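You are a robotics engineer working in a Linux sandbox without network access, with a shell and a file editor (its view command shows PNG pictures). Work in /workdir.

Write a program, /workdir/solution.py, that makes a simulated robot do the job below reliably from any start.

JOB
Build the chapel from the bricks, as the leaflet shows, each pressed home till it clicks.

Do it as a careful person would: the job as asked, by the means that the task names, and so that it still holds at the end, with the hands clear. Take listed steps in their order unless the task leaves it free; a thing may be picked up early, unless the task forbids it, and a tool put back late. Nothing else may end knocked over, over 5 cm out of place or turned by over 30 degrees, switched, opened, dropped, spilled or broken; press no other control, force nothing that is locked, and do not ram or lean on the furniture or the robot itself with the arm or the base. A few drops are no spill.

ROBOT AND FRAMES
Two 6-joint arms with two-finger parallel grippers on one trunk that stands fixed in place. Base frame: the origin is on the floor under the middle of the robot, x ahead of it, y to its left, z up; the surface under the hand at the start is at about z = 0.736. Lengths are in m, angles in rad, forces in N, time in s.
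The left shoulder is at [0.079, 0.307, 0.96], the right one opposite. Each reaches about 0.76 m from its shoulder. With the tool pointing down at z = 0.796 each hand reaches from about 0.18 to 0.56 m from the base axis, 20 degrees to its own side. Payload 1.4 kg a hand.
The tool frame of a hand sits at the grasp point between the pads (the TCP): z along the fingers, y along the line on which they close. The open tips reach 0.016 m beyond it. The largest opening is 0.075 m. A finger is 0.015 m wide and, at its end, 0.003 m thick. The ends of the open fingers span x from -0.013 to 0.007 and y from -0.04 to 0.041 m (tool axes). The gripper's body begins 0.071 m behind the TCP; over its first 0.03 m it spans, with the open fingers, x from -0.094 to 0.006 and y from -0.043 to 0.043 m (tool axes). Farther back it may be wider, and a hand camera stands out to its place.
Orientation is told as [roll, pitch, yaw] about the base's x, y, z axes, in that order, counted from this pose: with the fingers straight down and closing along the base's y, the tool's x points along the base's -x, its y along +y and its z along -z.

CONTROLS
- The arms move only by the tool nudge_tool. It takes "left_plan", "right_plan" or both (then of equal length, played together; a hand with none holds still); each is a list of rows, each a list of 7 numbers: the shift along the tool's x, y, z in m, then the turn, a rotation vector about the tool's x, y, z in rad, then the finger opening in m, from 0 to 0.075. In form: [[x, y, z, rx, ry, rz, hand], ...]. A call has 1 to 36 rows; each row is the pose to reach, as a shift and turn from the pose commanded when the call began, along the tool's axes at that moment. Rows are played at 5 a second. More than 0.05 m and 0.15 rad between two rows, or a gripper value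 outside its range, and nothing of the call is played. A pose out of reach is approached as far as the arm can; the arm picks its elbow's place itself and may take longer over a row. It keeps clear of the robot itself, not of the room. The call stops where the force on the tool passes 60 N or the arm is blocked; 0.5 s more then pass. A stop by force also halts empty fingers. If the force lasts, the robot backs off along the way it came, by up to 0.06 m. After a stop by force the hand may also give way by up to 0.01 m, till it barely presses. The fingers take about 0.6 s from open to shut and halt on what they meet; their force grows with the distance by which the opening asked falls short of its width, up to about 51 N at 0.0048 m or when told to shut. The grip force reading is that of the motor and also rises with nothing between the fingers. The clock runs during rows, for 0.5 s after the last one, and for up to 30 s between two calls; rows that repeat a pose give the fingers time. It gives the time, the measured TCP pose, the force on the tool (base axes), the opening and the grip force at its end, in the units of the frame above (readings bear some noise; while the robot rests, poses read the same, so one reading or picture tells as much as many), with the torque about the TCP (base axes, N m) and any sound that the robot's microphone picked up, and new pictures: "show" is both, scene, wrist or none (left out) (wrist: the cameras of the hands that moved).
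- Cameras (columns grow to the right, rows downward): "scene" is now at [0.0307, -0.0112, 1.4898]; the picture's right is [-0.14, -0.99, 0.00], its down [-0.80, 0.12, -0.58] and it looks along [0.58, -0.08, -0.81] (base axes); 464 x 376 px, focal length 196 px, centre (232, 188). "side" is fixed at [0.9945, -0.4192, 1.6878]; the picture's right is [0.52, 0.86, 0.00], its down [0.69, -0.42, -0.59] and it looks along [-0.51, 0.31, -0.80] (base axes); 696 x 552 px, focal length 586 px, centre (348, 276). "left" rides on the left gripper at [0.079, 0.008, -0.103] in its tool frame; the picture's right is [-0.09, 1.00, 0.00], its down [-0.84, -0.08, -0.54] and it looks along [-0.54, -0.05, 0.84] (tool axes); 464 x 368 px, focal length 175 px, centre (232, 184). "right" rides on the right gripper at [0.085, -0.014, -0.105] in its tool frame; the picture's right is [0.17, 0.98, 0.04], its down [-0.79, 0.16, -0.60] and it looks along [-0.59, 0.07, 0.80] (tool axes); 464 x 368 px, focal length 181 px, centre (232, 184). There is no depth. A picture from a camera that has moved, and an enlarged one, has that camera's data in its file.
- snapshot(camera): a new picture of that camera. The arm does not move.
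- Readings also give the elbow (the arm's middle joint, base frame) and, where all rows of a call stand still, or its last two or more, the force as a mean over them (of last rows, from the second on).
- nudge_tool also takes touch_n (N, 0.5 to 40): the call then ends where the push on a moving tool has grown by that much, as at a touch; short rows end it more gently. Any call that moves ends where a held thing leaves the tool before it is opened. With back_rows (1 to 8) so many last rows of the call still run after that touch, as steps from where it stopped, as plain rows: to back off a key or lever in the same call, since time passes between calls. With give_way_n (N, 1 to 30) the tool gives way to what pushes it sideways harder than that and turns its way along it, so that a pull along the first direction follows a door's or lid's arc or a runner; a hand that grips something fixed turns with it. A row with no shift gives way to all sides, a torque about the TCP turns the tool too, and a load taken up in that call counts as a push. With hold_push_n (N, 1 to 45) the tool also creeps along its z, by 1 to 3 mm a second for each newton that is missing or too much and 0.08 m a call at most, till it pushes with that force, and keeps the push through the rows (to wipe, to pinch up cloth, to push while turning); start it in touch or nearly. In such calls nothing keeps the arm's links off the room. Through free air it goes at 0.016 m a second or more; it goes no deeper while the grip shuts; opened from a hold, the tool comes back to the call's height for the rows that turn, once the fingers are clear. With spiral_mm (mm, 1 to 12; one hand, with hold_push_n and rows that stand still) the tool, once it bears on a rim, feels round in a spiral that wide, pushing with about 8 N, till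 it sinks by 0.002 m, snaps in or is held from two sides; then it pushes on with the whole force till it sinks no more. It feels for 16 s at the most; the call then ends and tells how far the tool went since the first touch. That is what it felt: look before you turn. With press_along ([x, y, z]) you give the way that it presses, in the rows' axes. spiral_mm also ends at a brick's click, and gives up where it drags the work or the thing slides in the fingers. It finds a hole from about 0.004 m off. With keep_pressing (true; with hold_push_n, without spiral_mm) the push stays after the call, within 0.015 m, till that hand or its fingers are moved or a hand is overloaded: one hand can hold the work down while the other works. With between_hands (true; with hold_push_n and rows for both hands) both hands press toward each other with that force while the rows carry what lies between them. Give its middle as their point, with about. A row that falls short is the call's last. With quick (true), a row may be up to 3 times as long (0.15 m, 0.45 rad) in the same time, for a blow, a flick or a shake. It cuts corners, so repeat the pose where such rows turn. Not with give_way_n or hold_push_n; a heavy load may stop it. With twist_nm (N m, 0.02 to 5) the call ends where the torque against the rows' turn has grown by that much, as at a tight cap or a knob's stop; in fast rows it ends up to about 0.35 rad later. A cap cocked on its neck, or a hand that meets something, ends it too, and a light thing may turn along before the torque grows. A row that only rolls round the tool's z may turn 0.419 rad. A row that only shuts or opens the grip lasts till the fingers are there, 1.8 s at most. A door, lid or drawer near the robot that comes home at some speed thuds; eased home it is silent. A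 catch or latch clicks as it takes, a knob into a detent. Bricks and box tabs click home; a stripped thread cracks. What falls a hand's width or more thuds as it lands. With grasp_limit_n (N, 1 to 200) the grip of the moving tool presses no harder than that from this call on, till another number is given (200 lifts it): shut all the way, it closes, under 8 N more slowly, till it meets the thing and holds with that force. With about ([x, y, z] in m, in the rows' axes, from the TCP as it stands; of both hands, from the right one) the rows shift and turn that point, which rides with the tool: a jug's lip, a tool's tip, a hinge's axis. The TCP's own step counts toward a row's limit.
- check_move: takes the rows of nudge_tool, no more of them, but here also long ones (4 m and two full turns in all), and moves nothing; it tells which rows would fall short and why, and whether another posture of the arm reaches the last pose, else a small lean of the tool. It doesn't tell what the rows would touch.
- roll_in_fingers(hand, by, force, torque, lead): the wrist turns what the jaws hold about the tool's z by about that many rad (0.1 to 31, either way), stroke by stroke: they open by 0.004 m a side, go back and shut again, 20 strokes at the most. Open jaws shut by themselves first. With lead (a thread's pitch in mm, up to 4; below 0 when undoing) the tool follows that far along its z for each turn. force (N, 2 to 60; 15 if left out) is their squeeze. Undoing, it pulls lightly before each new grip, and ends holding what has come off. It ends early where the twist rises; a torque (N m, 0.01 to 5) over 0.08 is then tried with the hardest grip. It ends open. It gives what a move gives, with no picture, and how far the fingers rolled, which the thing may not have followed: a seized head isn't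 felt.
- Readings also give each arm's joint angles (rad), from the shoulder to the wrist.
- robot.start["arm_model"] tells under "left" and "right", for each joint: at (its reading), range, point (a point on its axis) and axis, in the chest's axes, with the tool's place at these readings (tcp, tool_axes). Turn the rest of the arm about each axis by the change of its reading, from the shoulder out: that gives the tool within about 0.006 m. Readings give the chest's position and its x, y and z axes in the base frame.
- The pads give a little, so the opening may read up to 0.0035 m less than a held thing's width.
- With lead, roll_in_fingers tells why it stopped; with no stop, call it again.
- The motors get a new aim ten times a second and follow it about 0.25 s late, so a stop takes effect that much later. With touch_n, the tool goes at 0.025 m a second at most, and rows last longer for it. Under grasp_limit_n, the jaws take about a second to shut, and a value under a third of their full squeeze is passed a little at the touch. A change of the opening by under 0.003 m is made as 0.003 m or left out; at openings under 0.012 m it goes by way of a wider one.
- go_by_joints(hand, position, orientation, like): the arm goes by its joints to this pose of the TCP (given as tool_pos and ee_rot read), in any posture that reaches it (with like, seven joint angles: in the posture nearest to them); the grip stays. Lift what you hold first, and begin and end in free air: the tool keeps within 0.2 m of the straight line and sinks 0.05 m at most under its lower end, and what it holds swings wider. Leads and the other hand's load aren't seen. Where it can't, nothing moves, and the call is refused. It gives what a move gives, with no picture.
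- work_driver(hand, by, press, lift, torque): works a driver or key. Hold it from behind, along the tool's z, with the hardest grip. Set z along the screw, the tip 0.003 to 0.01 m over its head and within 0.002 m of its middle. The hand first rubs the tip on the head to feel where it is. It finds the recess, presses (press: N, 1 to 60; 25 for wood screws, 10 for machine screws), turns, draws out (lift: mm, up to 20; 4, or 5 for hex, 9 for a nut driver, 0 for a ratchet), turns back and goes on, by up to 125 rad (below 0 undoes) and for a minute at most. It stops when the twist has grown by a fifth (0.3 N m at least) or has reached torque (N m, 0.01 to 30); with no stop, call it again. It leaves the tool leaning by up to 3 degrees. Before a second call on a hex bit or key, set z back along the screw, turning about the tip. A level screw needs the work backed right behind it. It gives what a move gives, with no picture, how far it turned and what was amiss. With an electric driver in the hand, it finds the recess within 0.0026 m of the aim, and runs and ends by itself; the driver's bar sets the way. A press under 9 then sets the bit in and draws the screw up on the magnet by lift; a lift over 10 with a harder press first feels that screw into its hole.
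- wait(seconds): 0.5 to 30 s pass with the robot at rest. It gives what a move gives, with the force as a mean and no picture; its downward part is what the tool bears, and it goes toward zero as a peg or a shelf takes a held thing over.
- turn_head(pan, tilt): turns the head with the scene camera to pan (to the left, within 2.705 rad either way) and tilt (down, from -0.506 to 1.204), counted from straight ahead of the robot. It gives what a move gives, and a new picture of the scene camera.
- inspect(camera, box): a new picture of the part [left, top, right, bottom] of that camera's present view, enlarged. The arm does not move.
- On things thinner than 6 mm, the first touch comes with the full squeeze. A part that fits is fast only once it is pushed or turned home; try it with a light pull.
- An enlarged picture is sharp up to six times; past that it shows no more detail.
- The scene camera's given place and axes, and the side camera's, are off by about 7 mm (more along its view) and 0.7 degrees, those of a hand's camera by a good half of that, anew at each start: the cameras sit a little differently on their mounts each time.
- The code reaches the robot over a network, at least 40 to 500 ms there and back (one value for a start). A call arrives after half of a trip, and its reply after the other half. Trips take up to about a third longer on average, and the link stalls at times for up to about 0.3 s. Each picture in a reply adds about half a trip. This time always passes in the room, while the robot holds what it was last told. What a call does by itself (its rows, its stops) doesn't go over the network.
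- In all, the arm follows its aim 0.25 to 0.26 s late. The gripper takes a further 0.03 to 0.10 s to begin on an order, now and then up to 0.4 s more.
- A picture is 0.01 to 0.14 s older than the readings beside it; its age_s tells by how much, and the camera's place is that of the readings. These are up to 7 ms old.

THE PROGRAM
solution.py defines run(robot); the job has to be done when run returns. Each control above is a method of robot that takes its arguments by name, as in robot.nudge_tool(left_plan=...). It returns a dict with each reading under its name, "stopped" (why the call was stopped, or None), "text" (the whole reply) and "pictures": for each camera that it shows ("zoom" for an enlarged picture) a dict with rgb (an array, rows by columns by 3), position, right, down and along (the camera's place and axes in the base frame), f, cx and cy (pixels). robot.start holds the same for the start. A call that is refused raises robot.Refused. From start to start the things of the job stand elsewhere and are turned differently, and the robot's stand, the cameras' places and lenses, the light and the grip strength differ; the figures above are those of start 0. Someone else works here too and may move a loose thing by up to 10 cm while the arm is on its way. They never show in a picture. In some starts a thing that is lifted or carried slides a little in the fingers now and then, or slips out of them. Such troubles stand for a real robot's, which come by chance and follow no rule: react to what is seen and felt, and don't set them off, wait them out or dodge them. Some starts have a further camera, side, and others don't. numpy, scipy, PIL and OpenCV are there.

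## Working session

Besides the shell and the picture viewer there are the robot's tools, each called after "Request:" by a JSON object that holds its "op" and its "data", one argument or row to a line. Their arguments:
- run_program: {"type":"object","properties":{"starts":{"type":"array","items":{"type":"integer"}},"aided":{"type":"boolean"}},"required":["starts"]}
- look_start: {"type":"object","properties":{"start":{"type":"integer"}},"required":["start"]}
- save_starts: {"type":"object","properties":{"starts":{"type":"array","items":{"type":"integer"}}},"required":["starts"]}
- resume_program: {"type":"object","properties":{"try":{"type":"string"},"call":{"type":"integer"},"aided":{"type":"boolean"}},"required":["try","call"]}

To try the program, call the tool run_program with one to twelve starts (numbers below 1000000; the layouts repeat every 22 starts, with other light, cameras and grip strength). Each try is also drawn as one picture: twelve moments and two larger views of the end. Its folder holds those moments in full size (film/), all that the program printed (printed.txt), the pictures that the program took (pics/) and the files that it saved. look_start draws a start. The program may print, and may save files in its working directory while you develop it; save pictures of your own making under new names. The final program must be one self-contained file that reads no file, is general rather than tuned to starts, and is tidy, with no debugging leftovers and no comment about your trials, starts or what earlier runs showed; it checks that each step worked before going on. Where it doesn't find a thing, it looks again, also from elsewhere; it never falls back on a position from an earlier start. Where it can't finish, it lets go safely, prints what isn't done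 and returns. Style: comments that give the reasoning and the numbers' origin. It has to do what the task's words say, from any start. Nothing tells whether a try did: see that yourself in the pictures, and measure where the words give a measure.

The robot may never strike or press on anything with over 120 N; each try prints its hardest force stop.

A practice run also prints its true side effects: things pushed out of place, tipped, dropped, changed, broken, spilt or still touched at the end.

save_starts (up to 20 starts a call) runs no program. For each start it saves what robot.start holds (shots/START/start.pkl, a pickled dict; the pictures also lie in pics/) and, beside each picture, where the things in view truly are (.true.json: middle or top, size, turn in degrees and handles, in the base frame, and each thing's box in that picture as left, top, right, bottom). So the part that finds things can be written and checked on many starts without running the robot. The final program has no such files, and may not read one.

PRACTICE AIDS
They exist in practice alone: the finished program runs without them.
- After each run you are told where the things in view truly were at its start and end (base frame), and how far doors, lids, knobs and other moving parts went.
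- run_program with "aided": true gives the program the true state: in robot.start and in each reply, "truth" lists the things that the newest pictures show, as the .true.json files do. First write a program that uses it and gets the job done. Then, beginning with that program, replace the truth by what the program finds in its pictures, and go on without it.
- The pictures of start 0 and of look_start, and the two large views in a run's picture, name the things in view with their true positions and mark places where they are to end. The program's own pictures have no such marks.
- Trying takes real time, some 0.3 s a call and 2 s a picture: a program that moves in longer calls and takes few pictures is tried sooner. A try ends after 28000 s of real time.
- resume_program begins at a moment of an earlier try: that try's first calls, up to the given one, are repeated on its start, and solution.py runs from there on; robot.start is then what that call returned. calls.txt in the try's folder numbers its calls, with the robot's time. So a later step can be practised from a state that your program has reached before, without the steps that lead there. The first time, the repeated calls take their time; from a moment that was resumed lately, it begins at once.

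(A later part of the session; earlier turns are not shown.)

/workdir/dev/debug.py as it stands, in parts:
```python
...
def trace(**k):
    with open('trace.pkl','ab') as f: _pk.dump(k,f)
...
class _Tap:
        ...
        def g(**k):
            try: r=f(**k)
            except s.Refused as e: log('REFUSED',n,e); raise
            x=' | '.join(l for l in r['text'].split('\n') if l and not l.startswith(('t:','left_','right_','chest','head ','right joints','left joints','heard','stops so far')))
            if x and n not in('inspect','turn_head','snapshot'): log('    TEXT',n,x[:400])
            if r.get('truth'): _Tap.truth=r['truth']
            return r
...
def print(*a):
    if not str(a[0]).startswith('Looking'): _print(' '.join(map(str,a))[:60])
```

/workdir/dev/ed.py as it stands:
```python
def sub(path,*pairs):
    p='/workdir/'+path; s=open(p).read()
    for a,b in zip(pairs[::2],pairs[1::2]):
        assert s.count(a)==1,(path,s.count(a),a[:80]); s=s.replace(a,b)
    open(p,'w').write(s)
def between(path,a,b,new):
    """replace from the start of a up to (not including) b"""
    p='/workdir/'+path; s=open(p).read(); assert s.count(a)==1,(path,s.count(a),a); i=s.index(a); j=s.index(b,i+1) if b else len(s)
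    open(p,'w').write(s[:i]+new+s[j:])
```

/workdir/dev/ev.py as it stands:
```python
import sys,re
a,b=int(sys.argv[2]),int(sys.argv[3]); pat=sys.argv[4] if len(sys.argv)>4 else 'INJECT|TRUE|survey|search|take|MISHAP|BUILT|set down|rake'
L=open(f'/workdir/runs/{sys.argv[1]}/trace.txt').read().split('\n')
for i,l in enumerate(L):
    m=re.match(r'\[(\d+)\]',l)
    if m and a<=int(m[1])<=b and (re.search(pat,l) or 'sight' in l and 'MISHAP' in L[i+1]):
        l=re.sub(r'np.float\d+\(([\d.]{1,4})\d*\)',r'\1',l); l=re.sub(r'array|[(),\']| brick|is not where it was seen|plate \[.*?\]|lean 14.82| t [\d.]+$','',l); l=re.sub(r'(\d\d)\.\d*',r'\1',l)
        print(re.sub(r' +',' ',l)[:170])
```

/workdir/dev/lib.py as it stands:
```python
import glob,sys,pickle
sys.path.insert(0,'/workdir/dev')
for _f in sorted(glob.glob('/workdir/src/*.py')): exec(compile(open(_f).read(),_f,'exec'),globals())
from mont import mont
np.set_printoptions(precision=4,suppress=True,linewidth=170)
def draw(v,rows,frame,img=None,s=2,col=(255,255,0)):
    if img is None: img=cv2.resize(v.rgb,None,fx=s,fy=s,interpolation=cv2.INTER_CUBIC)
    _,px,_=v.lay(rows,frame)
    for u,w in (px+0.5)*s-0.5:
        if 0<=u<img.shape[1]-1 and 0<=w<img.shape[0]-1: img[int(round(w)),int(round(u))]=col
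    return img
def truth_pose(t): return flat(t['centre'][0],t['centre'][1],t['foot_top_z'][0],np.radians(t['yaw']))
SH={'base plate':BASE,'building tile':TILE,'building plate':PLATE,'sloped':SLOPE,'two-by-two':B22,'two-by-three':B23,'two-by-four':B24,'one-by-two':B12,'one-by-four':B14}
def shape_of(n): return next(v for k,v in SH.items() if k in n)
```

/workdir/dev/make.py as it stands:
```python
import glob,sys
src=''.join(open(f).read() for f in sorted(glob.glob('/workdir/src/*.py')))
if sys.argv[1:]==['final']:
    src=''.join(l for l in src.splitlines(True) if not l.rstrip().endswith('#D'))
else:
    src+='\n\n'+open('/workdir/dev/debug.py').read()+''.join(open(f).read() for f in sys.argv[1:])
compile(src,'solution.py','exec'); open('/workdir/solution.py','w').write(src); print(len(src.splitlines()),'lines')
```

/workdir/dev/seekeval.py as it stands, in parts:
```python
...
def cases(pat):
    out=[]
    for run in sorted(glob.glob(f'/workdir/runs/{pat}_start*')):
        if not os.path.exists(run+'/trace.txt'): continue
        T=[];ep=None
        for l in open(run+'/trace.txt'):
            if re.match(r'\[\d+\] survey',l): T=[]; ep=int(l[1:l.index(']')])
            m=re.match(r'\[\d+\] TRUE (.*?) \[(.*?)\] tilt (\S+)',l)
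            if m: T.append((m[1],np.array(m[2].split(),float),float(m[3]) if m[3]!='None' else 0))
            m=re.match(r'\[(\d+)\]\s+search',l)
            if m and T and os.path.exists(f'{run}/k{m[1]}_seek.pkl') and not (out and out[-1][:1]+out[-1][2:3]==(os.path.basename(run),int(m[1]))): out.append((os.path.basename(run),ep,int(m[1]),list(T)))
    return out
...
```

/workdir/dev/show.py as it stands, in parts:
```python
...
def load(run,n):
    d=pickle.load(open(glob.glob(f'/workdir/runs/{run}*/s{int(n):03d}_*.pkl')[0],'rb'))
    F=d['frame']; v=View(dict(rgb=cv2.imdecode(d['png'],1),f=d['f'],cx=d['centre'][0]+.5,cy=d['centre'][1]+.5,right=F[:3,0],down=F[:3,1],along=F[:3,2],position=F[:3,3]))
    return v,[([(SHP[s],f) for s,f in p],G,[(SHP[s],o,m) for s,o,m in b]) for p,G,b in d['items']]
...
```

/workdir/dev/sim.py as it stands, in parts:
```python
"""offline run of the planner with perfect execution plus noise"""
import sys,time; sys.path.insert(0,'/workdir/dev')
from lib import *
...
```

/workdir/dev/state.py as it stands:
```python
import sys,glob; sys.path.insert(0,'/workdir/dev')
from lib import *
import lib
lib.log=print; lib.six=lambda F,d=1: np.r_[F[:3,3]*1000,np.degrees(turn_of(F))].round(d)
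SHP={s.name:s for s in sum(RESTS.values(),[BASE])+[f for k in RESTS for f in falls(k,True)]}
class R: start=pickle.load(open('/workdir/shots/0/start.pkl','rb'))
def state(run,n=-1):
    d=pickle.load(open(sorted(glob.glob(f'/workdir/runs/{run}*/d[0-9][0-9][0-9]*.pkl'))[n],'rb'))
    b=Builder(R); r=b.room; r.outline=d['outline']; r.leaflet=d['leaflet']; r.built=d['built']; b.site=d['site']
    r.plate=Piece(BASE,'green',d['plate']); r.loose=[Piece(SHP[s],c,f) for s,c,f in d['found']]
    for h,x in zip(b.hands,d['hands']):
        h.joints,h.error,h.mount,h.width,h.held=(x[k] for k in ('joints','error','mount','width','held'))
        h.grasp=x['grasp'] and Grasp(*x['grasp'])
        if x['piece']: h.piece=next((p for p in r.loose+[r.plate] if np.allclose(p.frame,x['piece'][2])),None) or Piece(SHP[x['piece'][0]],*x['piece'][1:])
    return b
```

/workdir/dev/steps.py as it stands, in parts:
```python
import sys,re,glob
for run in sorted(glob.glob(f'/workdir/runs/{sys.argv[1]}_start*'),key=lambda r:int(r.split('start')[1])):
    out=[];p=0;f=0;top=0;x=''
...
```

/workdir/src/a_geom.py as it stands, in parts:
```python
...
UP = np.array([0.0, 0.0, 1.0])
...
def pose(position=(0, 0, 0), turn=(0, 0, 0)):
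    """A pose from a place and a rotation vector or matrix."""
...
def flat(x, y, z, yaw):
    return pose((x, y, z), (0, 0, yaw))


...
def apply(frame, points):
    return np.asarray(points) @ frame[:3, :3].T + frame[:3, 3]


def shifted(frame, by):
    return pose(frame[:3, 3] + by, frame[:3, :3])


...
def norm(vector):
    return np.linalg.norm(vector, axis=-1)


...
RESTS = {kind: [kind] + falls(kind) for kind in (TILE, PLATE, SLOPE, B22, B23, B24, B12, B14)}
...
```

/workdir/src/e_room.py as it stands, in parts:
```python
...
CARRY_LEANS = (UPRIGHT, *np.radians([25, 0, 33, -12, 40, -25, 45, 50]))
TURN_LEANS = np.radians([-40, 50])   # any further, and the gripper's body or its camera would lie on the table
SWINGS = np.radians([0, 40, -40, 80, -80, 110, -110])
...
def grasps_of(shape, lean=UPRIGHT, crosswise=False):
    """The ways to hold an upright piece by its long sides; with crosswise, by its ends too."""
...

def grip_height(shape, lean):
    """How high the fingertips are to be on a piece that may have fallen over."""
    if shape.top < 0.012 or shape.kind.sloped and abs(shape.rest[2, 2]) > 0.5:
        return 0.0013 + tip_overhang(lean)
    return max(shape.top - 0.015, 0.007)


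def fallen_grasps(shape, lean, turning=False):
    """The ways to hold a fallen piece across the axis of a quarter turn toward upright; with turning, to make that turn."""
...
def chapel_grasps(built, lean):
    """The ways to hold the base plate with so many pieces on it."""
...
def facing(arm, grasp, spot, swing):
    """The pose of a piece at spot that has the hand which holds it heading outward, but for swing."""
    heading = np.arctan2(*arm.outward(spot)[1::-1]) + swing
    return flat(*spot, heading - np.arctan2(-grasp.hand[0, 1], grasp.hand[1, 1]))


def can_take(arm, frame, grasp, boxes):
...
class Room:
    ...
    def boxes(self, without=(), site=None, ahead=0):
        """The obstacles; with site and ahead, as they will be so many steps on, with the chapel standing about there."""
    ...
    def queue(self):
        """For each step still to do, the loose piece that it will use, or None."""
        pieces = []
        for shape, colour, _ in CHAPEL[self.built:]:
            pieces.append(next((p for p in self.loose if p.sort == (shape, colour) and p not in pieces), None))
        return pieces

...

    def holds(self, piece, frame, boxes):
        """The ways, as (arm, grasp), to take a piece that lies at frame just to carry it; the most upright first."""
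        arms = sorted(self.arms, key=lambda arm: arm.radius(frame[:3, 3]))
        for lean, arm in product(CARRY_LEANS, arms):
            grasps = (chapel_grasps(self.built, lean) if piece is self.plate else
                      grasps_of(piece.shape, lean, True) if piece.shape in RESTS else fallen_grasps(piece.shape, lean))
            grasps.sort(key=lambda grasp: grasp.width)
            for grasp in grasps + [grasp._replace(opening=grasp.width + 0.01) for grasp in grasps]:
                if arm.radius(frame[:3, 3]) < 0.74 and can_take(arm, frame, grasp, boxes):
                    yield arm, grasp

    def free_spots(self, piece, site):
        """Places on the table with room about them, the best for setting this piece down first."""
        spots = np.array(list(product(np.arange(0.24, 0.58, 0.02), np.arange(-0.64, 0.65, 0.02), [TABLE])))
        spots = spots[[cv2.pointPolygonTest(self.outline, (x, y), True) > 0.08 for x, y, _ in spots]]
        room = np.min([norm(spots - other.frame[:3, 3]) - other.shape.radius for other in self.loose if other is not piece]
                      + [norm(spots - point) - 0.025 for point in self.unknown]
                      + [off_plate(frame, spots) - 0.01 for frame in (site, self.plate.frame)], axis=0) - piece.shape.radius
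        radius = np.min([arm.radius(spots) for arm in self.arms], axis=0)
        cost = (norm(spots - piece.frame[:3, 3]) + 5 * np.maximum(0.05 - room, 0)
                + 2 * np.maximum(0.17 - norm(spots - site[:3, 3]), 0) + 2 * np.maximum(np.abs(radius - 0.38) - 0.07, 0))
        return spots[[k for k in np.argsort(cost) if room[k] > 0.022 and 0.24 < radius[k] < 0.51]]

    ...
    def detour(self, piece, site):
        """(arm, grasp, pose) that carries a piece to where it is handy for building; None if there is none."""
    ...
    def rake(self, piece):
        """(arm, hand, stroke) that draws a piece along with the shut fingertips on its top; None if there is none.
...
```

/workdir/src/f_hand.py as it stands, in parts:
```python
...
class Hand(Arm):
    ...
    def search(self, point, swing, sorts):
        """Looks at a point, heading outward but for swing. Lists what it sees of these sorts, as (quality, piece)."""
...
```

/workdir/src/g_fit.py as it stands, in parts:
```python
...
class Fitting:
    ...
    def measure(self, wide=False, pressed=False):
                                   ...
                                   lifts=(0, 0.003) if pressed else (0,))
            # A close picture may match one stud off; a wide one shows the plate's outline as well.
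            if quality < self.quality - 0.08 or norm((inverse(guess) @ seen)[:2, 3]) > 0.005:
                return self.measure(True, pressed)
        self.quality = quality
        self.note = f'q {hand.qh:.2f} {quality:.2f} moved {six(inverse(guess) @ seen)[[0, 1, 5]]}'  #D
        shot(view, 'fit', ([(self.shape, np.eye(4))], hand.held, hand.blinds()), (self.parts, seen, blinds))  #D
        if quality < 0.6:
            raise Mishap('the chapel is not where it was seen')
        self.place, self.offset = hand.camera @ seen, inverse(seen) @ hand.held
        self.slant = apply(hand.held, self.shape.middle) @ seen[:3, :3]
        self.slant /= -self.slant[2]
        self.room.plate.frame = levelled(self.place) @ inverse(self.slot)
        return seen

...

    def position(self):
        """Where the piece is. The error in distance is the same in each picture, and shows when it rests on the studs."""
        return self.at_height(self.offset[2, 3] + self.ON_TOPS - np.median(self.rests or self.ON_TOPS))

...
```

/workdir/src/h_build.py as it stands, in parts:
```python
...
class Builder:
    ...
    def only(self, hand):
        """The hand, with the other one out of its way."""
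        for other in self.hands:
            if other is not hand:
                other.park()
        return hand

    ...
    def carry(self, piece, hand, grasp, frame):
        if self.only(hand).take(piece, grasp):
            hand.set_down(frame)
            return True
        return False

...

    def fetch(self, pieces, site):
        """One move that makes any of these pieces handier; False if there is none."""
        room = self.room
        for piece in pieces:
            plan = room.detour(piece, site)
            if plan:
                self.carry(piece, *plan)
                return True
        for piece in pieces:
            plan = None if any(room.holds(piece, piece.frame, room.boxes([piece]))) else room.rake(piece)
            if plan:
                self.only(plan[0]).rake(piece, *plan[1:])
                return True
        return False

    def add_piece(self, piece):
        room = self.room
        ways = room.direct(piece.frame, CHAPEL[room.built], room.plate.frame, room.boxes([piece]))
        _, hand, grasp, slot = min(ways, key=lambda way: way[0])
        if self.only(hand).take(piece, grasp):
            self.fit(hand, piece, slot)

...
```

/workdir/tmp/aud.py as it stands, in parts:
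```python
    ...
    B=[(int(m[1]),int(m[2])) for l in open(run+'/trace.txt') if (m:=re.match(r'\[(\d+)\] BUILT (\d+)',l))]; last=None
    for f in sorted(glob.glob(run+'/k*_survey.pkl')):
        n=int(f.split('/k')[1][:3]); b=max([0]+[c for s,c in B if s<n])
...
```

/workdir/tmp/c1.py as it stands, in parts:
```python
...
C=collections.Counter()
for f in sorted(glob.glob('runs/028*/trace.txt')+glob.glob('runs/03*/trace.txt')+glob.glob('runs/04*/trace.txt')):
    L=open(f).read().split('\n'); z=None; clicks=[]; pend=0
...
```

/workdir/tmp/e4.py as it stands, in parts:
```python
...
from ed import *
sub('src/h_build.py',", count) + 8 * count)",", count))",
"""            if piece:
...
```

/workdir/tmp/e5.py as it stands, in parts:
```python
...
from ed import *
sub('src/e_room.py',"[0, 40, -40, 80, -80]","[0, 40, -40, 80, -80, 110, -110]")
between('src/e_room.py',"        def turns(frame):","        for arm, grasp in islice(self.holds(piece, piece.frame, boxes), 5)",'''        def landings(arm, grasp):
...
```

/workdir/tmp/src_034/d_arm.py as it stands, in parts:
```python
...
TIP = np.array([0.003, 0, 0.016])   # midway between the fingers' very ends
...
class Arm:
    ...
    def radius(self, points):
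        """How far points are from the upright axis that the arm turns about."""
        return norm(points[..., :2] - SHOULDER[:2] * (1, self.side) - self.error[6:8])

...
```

```bash
cd /workdir && python3 - <<'E'
import sys; sys.path.insert(0,'dev')
from ed import *
sub('src/e_room.py','''TURN_LEANS = np.radians([-40, 50])   # any further, and the gripper's body or its camera would lie on the table''',
'''TURN_LEANS = np.radians([-33, 50])   # any further, and the gripper's body or its camera comes too near the table''',
'''    return flat(*spot, heading - np.arctan2(-grasp.hand[0, 1], grasp.hand[1, 1]))
''','''    # The leans span a little less than a quarter turn; a turned piece that is held low tips the rest of the way by itself.
    short = (grasp.lean - np.clip(grasp.lean, *TURN_LEANS)) * (apply(grasp.hand, TIP)[2] < 0.012)
    return flat(*spot, heading - np.arctan2(-grasp.hand[0, 1], grasp.hand[1, 1])) @ pose(turn=short * grasp.hand[:3, 1])
''','''    def free_spots(self''','''    def crowding(self, piece):
        """The chapel's loose pieces that lie too near this one for a finger to pass; the nearest first."""
        gaps = {other: norm((other.frame - piece.frame)[:2, 3]) - other.shape.radius - piece.shape.radius
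                for other in self.queue() if other not in (None, piece)}
        return sorted((other for other in gaps if gaps[other] < 0.015), key=gaps.get)

    def free_spots(self''')
between('src/h_build.py','    def fetch(self','    def add_piece','''    def fetch(self, pieces, site, clearing=True):
        """One move that makes any of these pieces handier, if need be by clearing away another; False if there is none."""
        room = self.room
        for piece in pieces:
            plan = room.detour(piece, site)
            if plan:
                self.carry(piece, *plan)
                return True
        for piece in pieces:
            plan = None if any(room.holds(piece, piece.frame, room.boxes([piece]))) else room.rake(piece)
            if plan:
                self.only(plan[0]).rake(piece, *plan[1:])
                return True
        return clearing and any(self.fetch(room.crowding(piece), site, False) for piece in pieces)

''')
E
python3 dev/ev.py 035_start49 41 43 'take|rake|set'; python3 dev/ev.py 035_start49 69 80 'take|rake|set|TRUE|search'; python3 dev/ev.py 035_start49 203 207 'take|rake|set|TRUE|search';  python3 dev/ev.py 035_start49 473 478 'take|rake|set|TRUE|search'; python3 dev/ev.py 035_start53 21 25 'take|rake|set'; python3 dev/ev.py 035_start53 212 240 'take|rake|set|TRUE|search|MISH|site'; python3 dev/show.py 0.5 035_start49:43,73,205,476 035_start53:25,214
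```

```text
[042] sight yellow 1x4 0.03 [21 2.6 11 -0.1 -0.1 1.7]
[072] rake left beige 2x2 tile [342 -84] [-46 -19 0. ]
[072] sight beige 2x2 tile 0.43 [ 6.5 18 -6.4 1.4 -2.9 2.8]
[074] take right beige 2x2 tile [305 -75] 
[074] sight beige 2x2 tile 0.52 [ 7.6 -11 -8.4 -2.2 1.8 -1.2]
[076] TRUE beige two-by-two build [ -3. -17 16] tilt 11 [ 9. 23]
[077] search left -0.00 beige 2x2 tile 0.97 66 [ -3.3 -20 15 -13 -28 165]
[078] take left beige 2x2 tile [330 7.85] 
[204] sight brown 2x2 0.02 [ -9. -19 12 -0.2 -0.7 5.2]
[206] take right brown 2x2 [417 -34] 
[474] set down red 2x2 
[475] sight red 2x2 plate 0.37 [-0.1 -9.5 -9.8 2. 1.6 -4.7]
[477] take right red 2x2 lean -40
[022] set down white 2x4 [ 400 -220]
[024] take right red 2x3 sloped [ 515 -160 ] 
[024] sight red 2x3 sloped 0.17 [-25 14 -8.7 0.2 -0. 0.5]
[213] sight purple 2x3 0.85 [ 9.1 -5.9 7.2 -1.9 -14 -2.8]
[214] MISHAP the purple 2x3 
[215] TRUE purple two-by-three br [ 59 -16 24] tilt 15 [ 6. 42]
[216] search left -0.34 purple 2x3 0.88 137 [ 58 -15 16 -25 13 -177]
[217] take right purple 2x3 [ 292 -189] lean -12
[218] take right purple 2x3 [ 295 -187] lean -12
[219] take left red 2x3 sloped [460 159] 
[222] set down red 2x3 sloped [420 60]
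[224] take left yellow 1x2 [550 118] 
[227] set down yellow 1x2 [440 -40]
[229] take left yellow 1x2 [358 251] 
[232] set down yellow 1x2 [280 60]
[233] sight yellow 1x2 0.94 [-1.9 0.4 -0.5 0.2 0.1 -0.2]
[234] MISHAP the purple 2x3 is out of reach
[235] site [345 -40 740 0. 0. -75] False
[235] take right purple 2x3 [ 300 -186] lean -25
[236] take right purple 2x3 [ 289 -186] lean 0.00
[239] set down purple 2x3 [ 380 -340]
```

View /workdir/tmp/a.png

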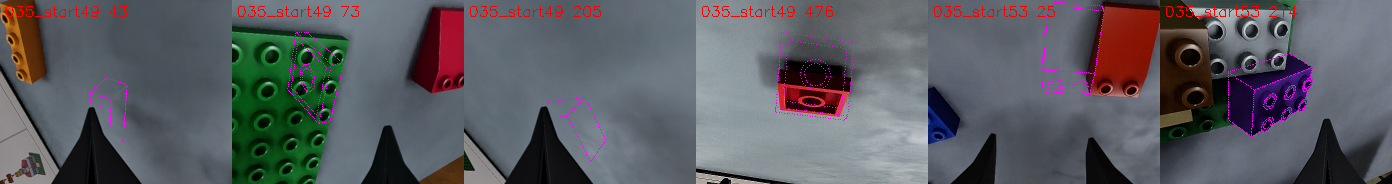

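```bash
cd /workdir && python3 - <<'E'
import sys; sys.path.insert(0,'dev')
from ed import *
between('src/e_room.py','    def holds(self, piece','    def crowding','''    def holds(self, piece, frame, boxes):
        """The ways, as (arm, grasp), to take a piece that lies at frame just to carry it; upright and by its middle first."""
        arms = sorted((arm for arm in self.arms if arm.radius(frame[:3, 3]) < 0.74), key=lambda arm: arm.radius(frame[:3, 3]))
        for end, lean, arm in product((0, 1, -1), CARRY_LEANS, arms):
            if end and (piece is self.plate or lean > 0.6):
                continue
            grasps = (chapel_grasps(self.built, lean) if piece is self.plate else
                      grasps_of(piece.shape, lean, True) if piece.shape in RESTS else fallen_grasps(piece.shape, lean))
            grasps = [toward_end(piece.shape, grasp, end) for grasp in sorted(grasps, key=lambda grasp: grasp.width)]
            for grasp in grasps + [grasp._replace(opening=grasp.width + 0.01) for grasp in grasps]:
                if can_take(arm, frame, grasp, boxes):
                    yield arm, grasp

''')
sub('src/e_room.py','''def grip_height(''','''def toward_end(shape, grasp, end):
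    """The grasp moved to 8 mm from one end of the piece (1), or from the other (-1)."""
    along = np.cross(grasp.hand[:3, 1], UP)
    return grasp._replace(hand=shifted(grasp.hand, end * along * max(np.abs(along[:2]) @ shape.half - 0.008, 0)))


def grip_height(''')
E
cat > tmp/d1.py <<'E'
import sys; sys.path.insert(0,'/workdir/dev')
from state import *
for run,k in(('035_start46','211'),('035_start53','234')):
    fs=sorted(glob.glob(f'/workdir/runs/{run}/d[0-9]*.pkl')); b=state(run,[f[-7:-4] for f in fs].index(k)); r=b.room
    p=r.queue()[0]; B=r.boxes([p]); print(p.shape.name,[(a.name,round(np.degrees(g.lean))) for a,g in r.holds(p,p.frame,B)]); print(r.detour(p,r.plate.frame) is not None, r.rake(p) is not None,[(q.name,r.detour(q,r.plate.frame) is not None) for q in r.crowding(p)])
E
python3 tmp/d1.py; (timeout 550 python3 -u dev/sim.py f "[1]" "range(0,22,4)" > tmp/s1.out 2>&1 &); timeout 540 python3 -u dev/sim.py f "[2]" "range(2,22,4)" > tmp/s2.out 2>&1; cut -c1-200 tmp/s1.out tmp/s2.out
```

```text
2x3 brick[-90   0] [('right', 15), ('right', 0), ('left', 25), ('left', 33)]
True False [('yellow 1x4 brick', True), ('red 2x2 plate', True)]
2x3 brick []
False False []
```

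```bash
cd /workdir && sed -n 8,64p dev/sim.py | cut -c1-230
```

```text
def trial(n,seed,shove=False):
    rng=np.random.default_rng(seed*100+n); m=M[n]; b=Builder(R); room=b.room; ev=[]
    G=flat(*rng.normal(0,.005,2),0,rng.normal(0,.008))
    room.outline=m['outline']; room.leaflet=[(G@f,h) for f,h in m['leaflet']]; room.plate=Piece(BASE,'green',G@m['plate']); room.loose=[Piece(SHP[s],c,G@f) for s,c,f in m['found']]
    jit=lambda s=1: flat(*rng.normal(0,.003*s,2),0,rng.normal(0,.03*s))
    def survey():
        b.only(None)
        if room.built==0 and room.plate.frame[1,0]>0: room.plate.frame=room.plate.frame@flat(0,0,0,np.pi)
    b.survey=survey
    for h in b.hands:
        h.error=rng.normal(0,1,9)*[.008,.01,.012,.035,.02,.025,.006,.006,.008]; h.joints=h.joints_for(h.home); h.reply=dict(stopped=None,t=0); h.aim=h.joints
        def mk(h):
            def follow(path,opening=None,pace=1):
                h.joints=path[-1]
                if opening is not None: h.width=opening
            def take(piece,grasp):
                h.travel(shifted(piece.frame@grasp.hand,UP*LOOK_HEIGHT),grasp.opening); piece.frame=piece.frame@jit(.5)
                if not can_take(h,piece.frame,grasp,room.boxes([piece])): ev.append('n'); return False
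                h.piece,h.grasp,h.width=piece,grasp,grasp.width; h.held=inverse(grasp.hand@h.mount)
                if grasp.turned: piece.shape,h.grasp=grasp.turned; h.held=inverse(h.grasp.hand@h.mount); ev.append('T')
                return True
            def set_down(frame,just_surveyed=0):
                h.travel(h.bringing(shifted(frame,UP*LOOK_HEIGHT))); ev.append('P' if h.piece is room.plate else 'd'); h.piece.frame=frame@jit(); h.piece.perched=False; h.piece=None
            def rake(piece,hand,stroke):
                h.travel(shifted(piece.frame@hand,UP*.025),0); piece.frame=shifted(piece.frame,stroke); h.joints=h.joints_for(shifted(piece.frame@hand,UP*.03)); piece.frame=piece.frame@jit(3); ev.append('R')
            h.follow,h.take,h.set_down,h.rake=follow,take,set_down,rake
        mk(h)
    def fit(h,piece,slot):
        h.travel(h.bringing(room.plate.frame@slot@pose(UP*HOVER_HEIGHT))); room.loose.remove(piece); room.built+=1; h.piece=None; ev.append(h.name[0])
        room.plate.frame=room.plate.frame@jit(1.3)
        if norm(footprint(BASE,b.site)-footprint(BASE,room.plate.frame)).max()>.012 and room.built<15: room.plate.frame=b.site@jit(.7)
        h.joints=h.joints_near(shifted(room.plate.frame@slot@h.grasp.hand,UP*LOOK_HEIGHT)); h.width=h.grasp.width+.014
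    b.make_firm=lambda:setattr(b,'firm',room.built); b.recover=b.look_again; b.fit=fit; survey(); t=time.time(); when=rng.integers(25) if shove else -1; fails=[]
    for k in range(90):
        if room.built==len(CHAPEL) or len(fails)>3: break
        if k==when and shove=='f':
            p=room.queue()[0]; sh=RESTS[p.shape.kind][rng.choice([1,1,rng.integers(1,len(RESTS[p.shape.kind]))])]
            for _ in range(500):
                F=flat(*(p.frame[:2,3]+(room.plate.frame-p.frame)[:2,3]*rng.random()+rng.normal(0,.04,2)),TABLE,rng.uniform(0,6.3))
                if room.boxes([p]).gap(carried(shifted(F,UP*.002),underside(sh)))>.002 and F[0,3]>.2: p.frame,p.shape=F,sh; ev.append('F'); b.fell=p; b.recover(); break
        elif k==when:
            p=room.plate if rng.random()<.4 else room.queue()[rng.integers(len(room.queue()))]
            for _ in range(50):
                a=rng.uniform(0,6.3); F=shifted(p.frame,rng.uniform(.04,.1)*np.array([np.cos(a),np.sin(a),0]))
                if room.boxes([p]).gap(carried(F,underside(p.shape)))>.008 and cv2.pointPolygonTest(room.outline,tuple(F[:2,3]),True)>.06: p.frame=F; ev.append('!' if p is room.plate else '?'); b.recover(); break
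        try: b.next_move()
        except Mishap as e:
            fails.append(str(e)); ev.append('X')
            try: b.recover()
            except Mishap as e: fails.append('rec '+str(e))
    return b,''.join(ev),fails,time.time()-t
if __name__=='__main__':
    shove=sys.argv[1] if sys.argv[1] in 'sf' else False
    for seed in eval(sys.argv[2]):
        for n in eval(sys.argv[3]):
            b,ev,fails,t=trial(n,seed,shove)
            if fails or b.room.built<18 or len(sys.argv)>4: print(n,seed,b.room.built,ev,set(fails) or '',(b.fell.shape.name,b.fell.frame[:2,3]) if fails and hasattr(b,'fell') else '','%.0fs'%t,flush=True)
```

```bash
cd /workdir && python3 dev/make.py
```

```text
2613 lines
```

Request:
{"op": "run_program", "data": {
  "starts": [66,67,69,70,72,73]
}}

```text
start 66: the program ran to its end; ended at 1645 s after 983 calls; force stops 0; side effects: none; picture: runs/036_start66/film.png
truly, at the start (base frame, m): green base plate middle [0.572, -0.075, 0.741], turned -28.0 degrees; beige two-by-two building tile middle [0.429, -0.218, 0.739], turned 3.0 degrees; brown two-by-two brick middle [0.44, 0.075, 0.747], turned 77.0 degrees; grey two-by-three brick middle [0.382, 0.309, 0.747], turned -48.0 degrees; grey two-by-three brick middle [0.258, -0.33, 0.747], turned -103.0 degrees; blue two-by-three brick middle [0.399, -0.082, 0.747], turned 89.0 degrees; brown two-by-two brick middle [0.671, -0.446, 0.747], turned -164.0 degrees; purple two-by-three brick middle [0.572, 0.095, 0.747], turned 56.0 degrees; white two-by-four brick middle [0.467, -0.425, 0.747], turned -125.0 degrees; white two-by-four brick middle [0.573, -0.545, 0.747], turned -68.0 degrees; red two-by-three sloped brick middle [0.343, 0.111, 0.747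], turned 89.0 degrees; white two-by-two brick middle [0.593, -0.362, 0.747], turned 6.0 degrees; red two-by-three sloped brick middle [0.272, 0.031, 0.747], turned -46.0 degrees; light blue two-by-two brick middle [0.54, -0.157, 0.747], turned 18.0 degrees; red two-by-two building plate middle [0.538, -0.262, 0.741], turned -134.0 degrees; yellow one-by-two brick middle [0.368, 0.041, 0.747], turned -133.0 degrees
truly, at the end (base frame, m): green base plate middle [0.32, -0.071, 0.741], turned -75.0 degrees; beige two-by-two building tile middle [0.305, -0.075, 0.745], turned 105.0 degrees; brown two-by-two brick middle [0.336, -0.067, 0.754], turned 15.0 degrees; grey two-by-three brick middle [0.346, -0.105, 0.754], turned -75.0 degrees; grey two-by-three brick middle [0.325, -0.028, 0.754], turned -75.0 degrees; blue two-by-three brick middle [0.325, -0.028, 0.773], turned 105.0 degrees; brown two-by-two brick middle [0.336, -0.067, 0.773], turned -75.0 degrees; purple two-by-three brick middle [0.346, -0.105, 0.773], turned 105.0 degrees; white two-by-four brick middle [0.328, -0.036, 0.792], turned -75.0 degrees; white two-by-four brick middle [0.344, -0.098, 0.792], turned 105.0 degrees; red two-by-three sloped brick middle [0.346, -0.105, 0.811], turned -75.0 degrees; white two-by-two brick middle [0.336, -0.067, 0.811], turned 105.0 degrees; red two-by-three sloped brick middle [0.326, -0.028, 0.811], turned 105.0 degrees; light blue two-by-two brick middle [0.336, -0.067, 0.831], turned 15.0 degrees; red two-by-two building plate middle [0.336, -0.067, 0.843], turned -165.0 degrees; yellow one-by-two brick middle [0.328, -0.069, 0.856], turned 105.0 degrees
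The chapel is built.

start 67: the program ran to its end; ended at 1414 s after 953 calls; force stops 0; side effects: none; picture: runs/036_start67/film.png
truly, at the start (base frame, m): green base plate middle [0.509, -0.04, 0.743], turned -104.0 degrees; beige two-by-two building tile middle [0.457, -0.374, 0.741], turned -55.0 degrees; brown two-by-two brick middle [0.611, -0.481, 0.749], turned 97.0 degrees; grey two-by-three brick middle [0.338, -0.128, 0.749], turned -117.0 degrees; grey two-by-three brick middle [0.251, -0.317, 0.749], turned -172.0 degrees; blue two-by-three brick middle [0.643, 0.113, 0.749], turned -90.0 degrees; brown two-by-two brick middle [0.481, 0.151, 0.749], turned 5.0 degrees; purple two-by-three brick middle [0.552, 0.201, 0.749], turned 122.0 degrees; white two-by-four brick middle [0.677, -0.405, 0.749], turned 94.0 degrees; white two-by-four brick middle [0.449, -0.567, 0.749], turned 66.0 degrees; red two-by-three sloped brick middle [0.704, 0.239, 0.749], turned 92.0 degrees; white two-by-two brick middle [0.512, -0.195, 0.749], turned 151.0 degrees; red two-by-three sloped brick middle [0.371, 0.248, 0.749], turned -67.0 degrees; light blue two-by-two brick middle [0.372, -0.447, 0.749], turned -129.0 degrees; red two-by-two building plate middle [0.345, -0.22, 0.743], turned 52.0 degrees; yellow one-by-two brick middle [0.426, 0.252, 0.749], turned 92.0 degrees
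truly, at the end (base frame, m): green base plate middle [0.339, 0.017, 0.743], turned -92.0 degrees; beige two-by-two building tile middle [0.323, 0.017, 0.747], turned 88.0 degrees; brown two-by-two brick middle [0.355, 0.016, 0.775], turned 178.0 degrees; grey two-by-three brick middle [0.356, 0.056, 0.756], turned -92.0 degrees; grey two-by-three brick middle [0.354, -0.024, 0.756], turned 88.0 degrees; blue two-by-three brick middle [0.356, 0.056, 0.775], turned -92.0 degrees; brown two-by-two brick middle [0.355, 0.016, 0.756], turned -92.0 degrees; purple two-by-three brick middle [0.354, -0.024, 0.775], turned 88.0 degrees; white two-by-four brick middle [0.356, 0.048, 0.794], turned -92.0 degrees; white two-by-four brick middle [0.354, -0.016, 0.794], turned -92.0 degrees; red two-by-three sloped brick middle [0.354, -0.024, 0.813], turned -92.0 degrees; white two-by-two brick middle [0.355, 0.016, 0.813], turned -92.0 degrees; red two-by-three sloped brick middle [0.356, 0.056, 0.813], turned 88.0 degrees; light blue two-by-two brick middle [0.355, 0.016, 0.833], turned -2.0 degrees; red two-by-two building plate middle [0.355, 0.016, 0.845], turned 88.0 degrees; yellow one-by-two brick middle [0.348, 0.016, 0.916], turned 88.0 degrees
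The chapel is built.

start 69: the program ran to its end; ended at 1519 s after 987 calls; force stops 0; side effects: none; picture: runs/036_start69/film.png
truly, at the start (base frame, m): green base plate middle [0.504, -0.147, 0.737], turned 100.0 degrees; beige two-by-two building tile middle [0.352, -0.275, 0.735], turned 59.0 degrees; brown two-by-two brick middle [0.285, 0.169, 0.744], turned 37.0 degrees; grey two-by-three brick middle [0.593, -0.059, 0.744], turned 62.0 degrees; grey two-by-three brick middle [0.434, 0.135, 0.744], turned -106.0 degrees; blue two-by-three brick middle [0.709, 0.135, 0.744], turned -179.0 degrees; brown two-by-two brick middle [0.448, 0.405, 0.744], turned -31.0 degrees; purple two-by-three brick middle [0.432, -0.329, 0.744], turned -154.0 degrees; white two-by-four brick middle [0.571, -0.457, 0.744], turned -67.0 degrees; white two-by-four brick middle [0.602, 0.208, 0.744], turned -74.0 degrees; red two-by-three sloped brick middle [0.376, -0.065, 0.744], turned -166.0 degrees; white two-by-two brick middle [0.467, 0.082, 0.744], turned 117.0 degrees; red two-by-three sloped brick middle [0.319, -0.148, 0.744], turned 38.0 degrees; light blue two-by-two brick middle [0.493, -0.461, 0.744], turned -175.0 degrees; red two-by-two building plate middle [0.606, -0.166, 0.737], turned -85.0 degrees; yellow one-by-two brick middle [0.711, 0.224, 0.744], turned 90.0 degrees
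truly, at the end (base frame, m): green base plate middle [0.342, 0.038, 0.737], turned 105.0 degrees; beige two-by-two building tile middle [0.326, 0.034, 0.741], turned -165.0 degrees; brown two-by-two brick middle [0.357, 0.042, 0.75], turned 15.0 degrees; grey two-by-three brick middle [0.368, 0.003, 0.75], turned 105.0 degrees; grey two-by-three brick middle [0.347, 0.081, 0.75], turned -75.0 degrees; blue two-by-three brick middle [0.347, 0.081, 0.769], turned 105.0 degrees; brown two-by-two brick middle [0.357, 0.042, 0.769], turned -165.0 degrees; purple two-by-three brick middle [0.368, 0.003, 0.769], turned -75.0 degrees; white two-by-four brick middle [0.365, 0.011, 0.788], turned 105.0 degrees; white two-by-four brick middle [0.349, 0.073, 0.788], turned -75.0 degrees; red two-by-three sloped brick middle [0.347, 0.08, 0.808], turned 105.0 degrees; white two-by-two brick middle [0.357, 0.042, 0.808], turned 105.0 degrees; red two-by-three sloped brick middle [0.367, 0.003, 0.808], turned -75.0 degrees; light blue two-by-two brick middle [0.357, 0.042, 0.827], turned -75.0 degrees; red two-by-two building plate middle [0.357, 0.042, 0.84], turned 15.0 degrees; yellow one-by-two brick middle [0.35, 0.039, 0.91], turned -76.0 degrees
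The chapel is built.

start 70: the program ran to its end; ended at 1677 s after 1050 calls; force stops 0; side effects: none; picture: runs/036_start70/film.png
truly, at the start (base frame, m): green base plate middle [0.375, 0.171, 0.74], turned 162.0 degrees; beige two-by-two building tile middle [0.684, -0.258, 0.738], turned -47.0 degrees; brown two-by-two brick middle [0.656, -0.099, 0.746], turned -94.0 degrees; grey two-by-three brick middle [0.499, 0.221, 0.746], turned 122.0 degrees; grey two-by-three brick middle [0.587, 0.264, 0.746], turned 76.0 degrees; blue two-by-three brick middle [0.693, 0.511, 0.746], turned -81.0 degrees; brown two-by-two brick middle [0.58, 0.019, 0.746], turned -48.0 degrees; purple two-by-three brick middle [0.685, 0.408, 0.746], turned 63.0 degrees; white two-by-four brick middle [0.515, 0.102, 0.746], turned -150.0 degrees; white two-by-four brick middle [0.513, -0.099, 0.746], turned 118.0 degrees; red two-by-three sloped brick middle [0.623, 0.185, 0.746], turned -11.0 degrees; white two-by-two brick middle [0.418, 0.269, 0.746], turned -155.0 degrees; red two-by-three sloped brick middle [0.237, -0.105, 0.746], turned 40.0 degrees; light blue two-by-two brick middle [0.503, 0.003, 0.746], turned 79.0 degrees; red two-by-two building plate middle [0.577, 0.138, 0.74], turned 88.0 degrees; yellow one-by-two brick middle [0.412, -0.065, 0.746], turned -106.0 degrees
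truly, at the end (base frame, m): green base plate middle [0.336, 0.005, 0.74], turned 90.0 degrees; beige two-by-two building tile middle [0.32, 0.005, 0.744], turned 0.0 degrees; brown two-by-two brick middle [0.352, 0.005, 0.772], turned 0.0 degrees; grey two-by-three brick middle [0.352, 0.045, 0.753], turned 90.0 degrees; grey two-by-three brick middle [0.352, -0.035, 0.753], turned -90.0 degrees; blue two-by-three brick middle [0.352, 0.045, 0.772], turned 90.0 degrees; brown two-by-two brick middle [0.352, 0.005, 0.753], turned -90.0 degrees; purple two-by-three brick middle [0.352, -0.035, 0.772], turned -90.0 degrees; white two-by-four brick middle [0.352, -0.027, 0.791], turned 90.0 degrees; white two-by-four brick middle [0.352, 0.037, 0.791], turned -90.0 degrees; red two-by-three sloped brick middle [0.352, -0.035, 0.81], turned -90.0 degrees; white two-by-two brick middle [0.353, 0.005, 0.81], turned 90.0 degrees; red two-by-three sloped brick middle [0.352, 0.045, 0.81], turned 90.0 degrees; light blue two-by-two brick middle [0.353, 0.005, 0.83], turned -180.0 degrees; red two-by-two building plate middle [0.353, 0.005, 0.842], turned 0.0 degrees; yellow one-by-two brick middle [0.345, 0.005, 0.855], turned -90.0 degrees
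The chapel is built.

start 72: the program ran to its end; ended at 1517 s after 864 calls; force stops 0; side effects: none; picture: runs/036_start72/film.png
truly, at the start (base frame, m): green base plate middle [0.322, -0.058, 0.748], turned -136.0 degrees; beige two-by-two building tile middle [0.594, -0.147, 0.746], turned -73.0 degrees; brown two-by-two brick middle [0.544, -0.005, 0.755], turned 7.0 degrees; grey two-by-three brick middle [0.457, 0.044, 0.755], turned -41.0 degrees; grey two-by-three brick middle [0.484, -0.115, 0.755], turned 1.0 degrees; blue two-by-three brick middle [0.618, 0.398, 0.755], turned -115.0 degrees; brown two-by-two brick middle [0.582, 0.103, 0.755], turned -117.0 degrees; purple two-by-three brick middle [0.656, -0.321, 0.755], turned 70.0 degrees; white two-by-four brick middle [0.343, 0.176, 0.755], turned -12.0 degrees; white two-by-four brick middle [0.455, -0.362, 0.755], turned 41.0 degrees; red two-by-three sloped brick middle [0.421, -0.164, 0.755], turned -37.0 degrees; white two-by-two brick middle [0.542, 0.286, 0.755], turned 90.0 degrees; red two-by-three sloped brick middle [0.215, 0.391, 0.755], turned 178.0 degrees; light blue two-by-two brick middle [0.499, -0.047, 0.755], turned 99.0 degrees; red two-by-two building plate middle [0.522, -0.19, 0.748], turned 71.0 degrees; yellow one-by-two brick middle [0.487, 0.197, 0.755], turned 66.0 degrees
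truly, at the end (base frame, m): green base plate middle [0.339, -0.015, 0.748], turned -91.0 degrees; beige two-by-two building tile middle [0.323, -0.015, 0.753], turned -1.0 degrees; brown two-by-two brick middle [0.355, -0.015, 0.761], turned 0.0 degrees; grey two-by-three brick middle [0.356, 0.025, 0.761], turned -91.0 degrees; grey two-by-three brick middle [0.355, -0.055, 0.761], turned 89.0 degrees; blue two-by-three brick middle [0.356, 0.025, 0.78], turned -91.0 degrees; brown two-by-two brick middle [0.355, -0.015, 0.78], turned 179.0 degrees; purple two-by-three brick middle [0.355, -0.055, 0.78], turned 90.0 degrees; white two-by-four brick middle [0.356, 0.017, 0.8], turned -91.0 degrees; white two-by-four brick middle [0.355, -0.047, 0.8], turned 90.0 degrees; red two-by-three sloped brick middle [0.356, 0.025, 0.819], turned 89.0 degrees; white two-by-two brick middle [0.355, -0.015, 0.819], turned -1.0 degrees; red two-by-three sloped brick middle [0.355, -0.055, 0.819], turned -90.0 degrees; light blue two-by-two brick middle [0.355, -0.015, 0.838], turned 179.0 degrees; red two-by-two building plate middle [0.355, -0.015, 0.851], turned 179.0 degrees; yellow one-by-two brick middle [0.348, -0.015, 0.883], turned -91.0 degrees
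The chapel is built.

start 73: the program ran to its end; ended at 1859 s after 1012 calls; force stops 0; side effects: none; picture: runs/036_start73/film.png
truly, at the start (base frame, m): green base plate middle [0.498, 0.095, 0.754], turned 74.0 degrees; beige two-by-two building tile middle [0.607, 0.054, 0.752], turned 153.0 degrees; brown two-by-two brick middle [0.304, 0.082, 0.761], turned 84.0 degrees; grey two-by-three brick middle [0.283, -0.264, 0.761], turned -45.0 degrees; grey two-by-three brick middle [0.575, -0.072, 0.761], turned 58.0 degrees; blue two-by-three brick middle [0.574, -0.168, 0.761], turned 22.0 degrees; brown two-by-two brick middle [0.62, 0.343, 0.761], turned -22.0 degrees; purple two-by-three brick middle [0.25, 0.469, 0.761], turned 156.0 degrees; white two-by-four brick middle [0.368, 0.494, 0.761], turned -111.0 degrees; white two-by-four brick middle [0.707, 0.304, 0.761], turned -154.0 degrees; red two-by-three sloped brick middle [0.501, 0.249, 0.761], turned 59.0 degrees; white two-by-two brick middle [0.563, 0.418, 0.761], turned 45.0 degrees; red two-by-three sloped brick middle [0.582, -0.267, 0.761], turned 98.0 degrees; light blue two-by-two brick middle [0.467, -0.116, 0.761], turned 148.0 degrees; red two-by-two building plate middle [0.44, -0.053, 0.754], turned 55.0 degrees; yellow one-by-two brick middle [0.384, 0.164, 0.761], turned 113.0 degrees
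truly, at the end (base frame, m): green base plate middle [0.348, -0.056, 0.754], turned 89.0 degrees; beige two-by-two building tile middle [0.332, -0.056, 0.759], turned 89.0 degrees; brown two-by-two brick middle [0.364, -0.057, 0.767], turned 89.0 degrees; grey two-by-three brick middle [0.363, -0.097, 0.767], turned -91.0 degrees; grey two-by-three brick middle [0.365, -0.017, 0.767], turned 89.0 degrees; blue two-by-three brick middle [0.365, -0.017, 0.786], turned 89.0 degrees; brown two-by-two brick middle [0.364, -0.057, 0.786], turned -91.0 degrees; purple two-by-three brick middle [0.363, -0.097, 0.787], turned 89.0 degrees; white two-by-four brick middle [0.365, -0.025, 0.806], turned 89.0 degrees; white two-by-four brick middle [0.364, -0.089, 0.806], turned 89.0 degrees; red two-by-three sloped brick middle [0.363, -0.097, 0.825], turned -91.0 degrees; white two-by-two brick middle [0.364, -0.057, 0.825], turned -91.0 degrees; red two-by-three sloped brick middle [0.365, -0.017, 0.825], turned 89.0 degrees; light blue two-by-two brick middle [0.364, -0.057, 0.844], turned 89.0 degrees; red two-by-two building plate middle [0.364, -0.057, 0.857], turned -1.0 degrees; yellow one-by-two brick middle [0.356, -0.057, 0.889], turned 88.0 degrees
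The chapel is built.
```

```bash
cd /workdir && cp -r src tmp/src_036 && cat > dev/sum.py <<'E'
import sys,glob,re,pickle,cv2,numpy as np
ims=[]
for d in sorted(glob.glob(f'/workdir/runs/{sys.argv[1]}_start*')):
    L=open(d+'/trace.txt').read().split('\n'); o=[];n=0;cl=0
    for l in L:
        if re.search(r'\] +peck',l): n+=1
        if 'heard' in l: cl+=l.count('click')
        if 'BUILT' in l: o.append(str(n)+('!' if not l.endswith('due 0') else '')); n=0
    print(d.split('_')[-1],' '.join(o),'| clicks',cl,'rakes',sum('] rake' in l for l in L),'other',[l[:5]+l.split('heard')[1] for l in L if 'heard' in l and l.split('heard')[1].strip()!="'click'"],L[-2].split('END')[-1])
    m=[re.sub('MISHAP | brick|the ','',l)[:70].replace('is not where it was seen','NW') for l in L if 'MISHAP' in l or 'CRASH' in l]
    if m: print('    ','; '.join(m[:14]))
    f=sorted(glob.glob(d+'/k*_survey.pkl'))[-1]; p=pickle.load(open(f,'rb'))
    x,y=[float(v)/1e3 for v in re.search(r'plate \[(.*?)\]',[l for l in L if '] survey' in l][-1])[1].split()[:2]]
    P=np.array([x+.01,y,.81])-p['position']; u,v=[int(p['f']*(P@p[a])/(P@p['along'])+p[c]) for a,c in(('right','cx'),('down','cy'))]
    im=np.zeros((240,230,3),np.uint8); c=p['rgb'][max(v-110,0):v+130,max(u-115,0):u+115][:240]; im[:len(c),:c.shape[1]]=c; cv2.putText(im,d.split('_')[-1],(3,14),0,.5,(255,255,0)); ims.append(im)
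ims+=[0*ims[0]]*(-len(ims)%6 if len(ims)>6 else 0); cv2.imwrite('/workdir/tmp/a.png',np.vstack([np.hstack(ims[i:i+6]) for i in range(0,len(ims),6)])[...,::-1])
E
python3 dev/sum.py 036
```

```text
start66 2 5 2 8 2 2 4 7 6 3 3 4 3 6 11 2 4 9! | clicks 20 rakes 0 other ["[240] 'pop'", "[337] 'pop'"]  real 2001.52 cpu 164.10
     [319] chapel NW; [319] left arm stopped short: None
start67 3 6 3 4 4 4 1 3 17 3 7 4 5 8 13 7 10 4 | clicks 19 rakes 0 other ["[097] 'pop'"]  real 1641.19 cpu 137.79
start69 4 8 6 2 3! 3 6 9 5 2 5 4 8! 4 4 4 4 6 | clicks 19 rakes 0 other ["[142] 'pop'", "[275] 'pop'"]  real 1746.53 cpu 146.04
     [041] yellow 1x4 NW
start70 3 6 10 10 4 7 5 3 4 1 4 2 5 1 3 8 4 12 | clicks 19 rakes 0 other ["[355] 'pop, click'"]  real 1876.96 cpu 132.71
start72 5 3 3 7 4 9 9 5 5 1 2 4 10 4 2 2 3 3 | clicks 18 rakes 0 other []  real 1706.97 cpu 157.37
start73 1 3 4 7 1 3 3 5 2 12 6 4 6 1 3 4 5 18 | clicks 18 rakes 1 other []  real 2070.63 cpu 152.49
     [041] white 2x4 NW
```

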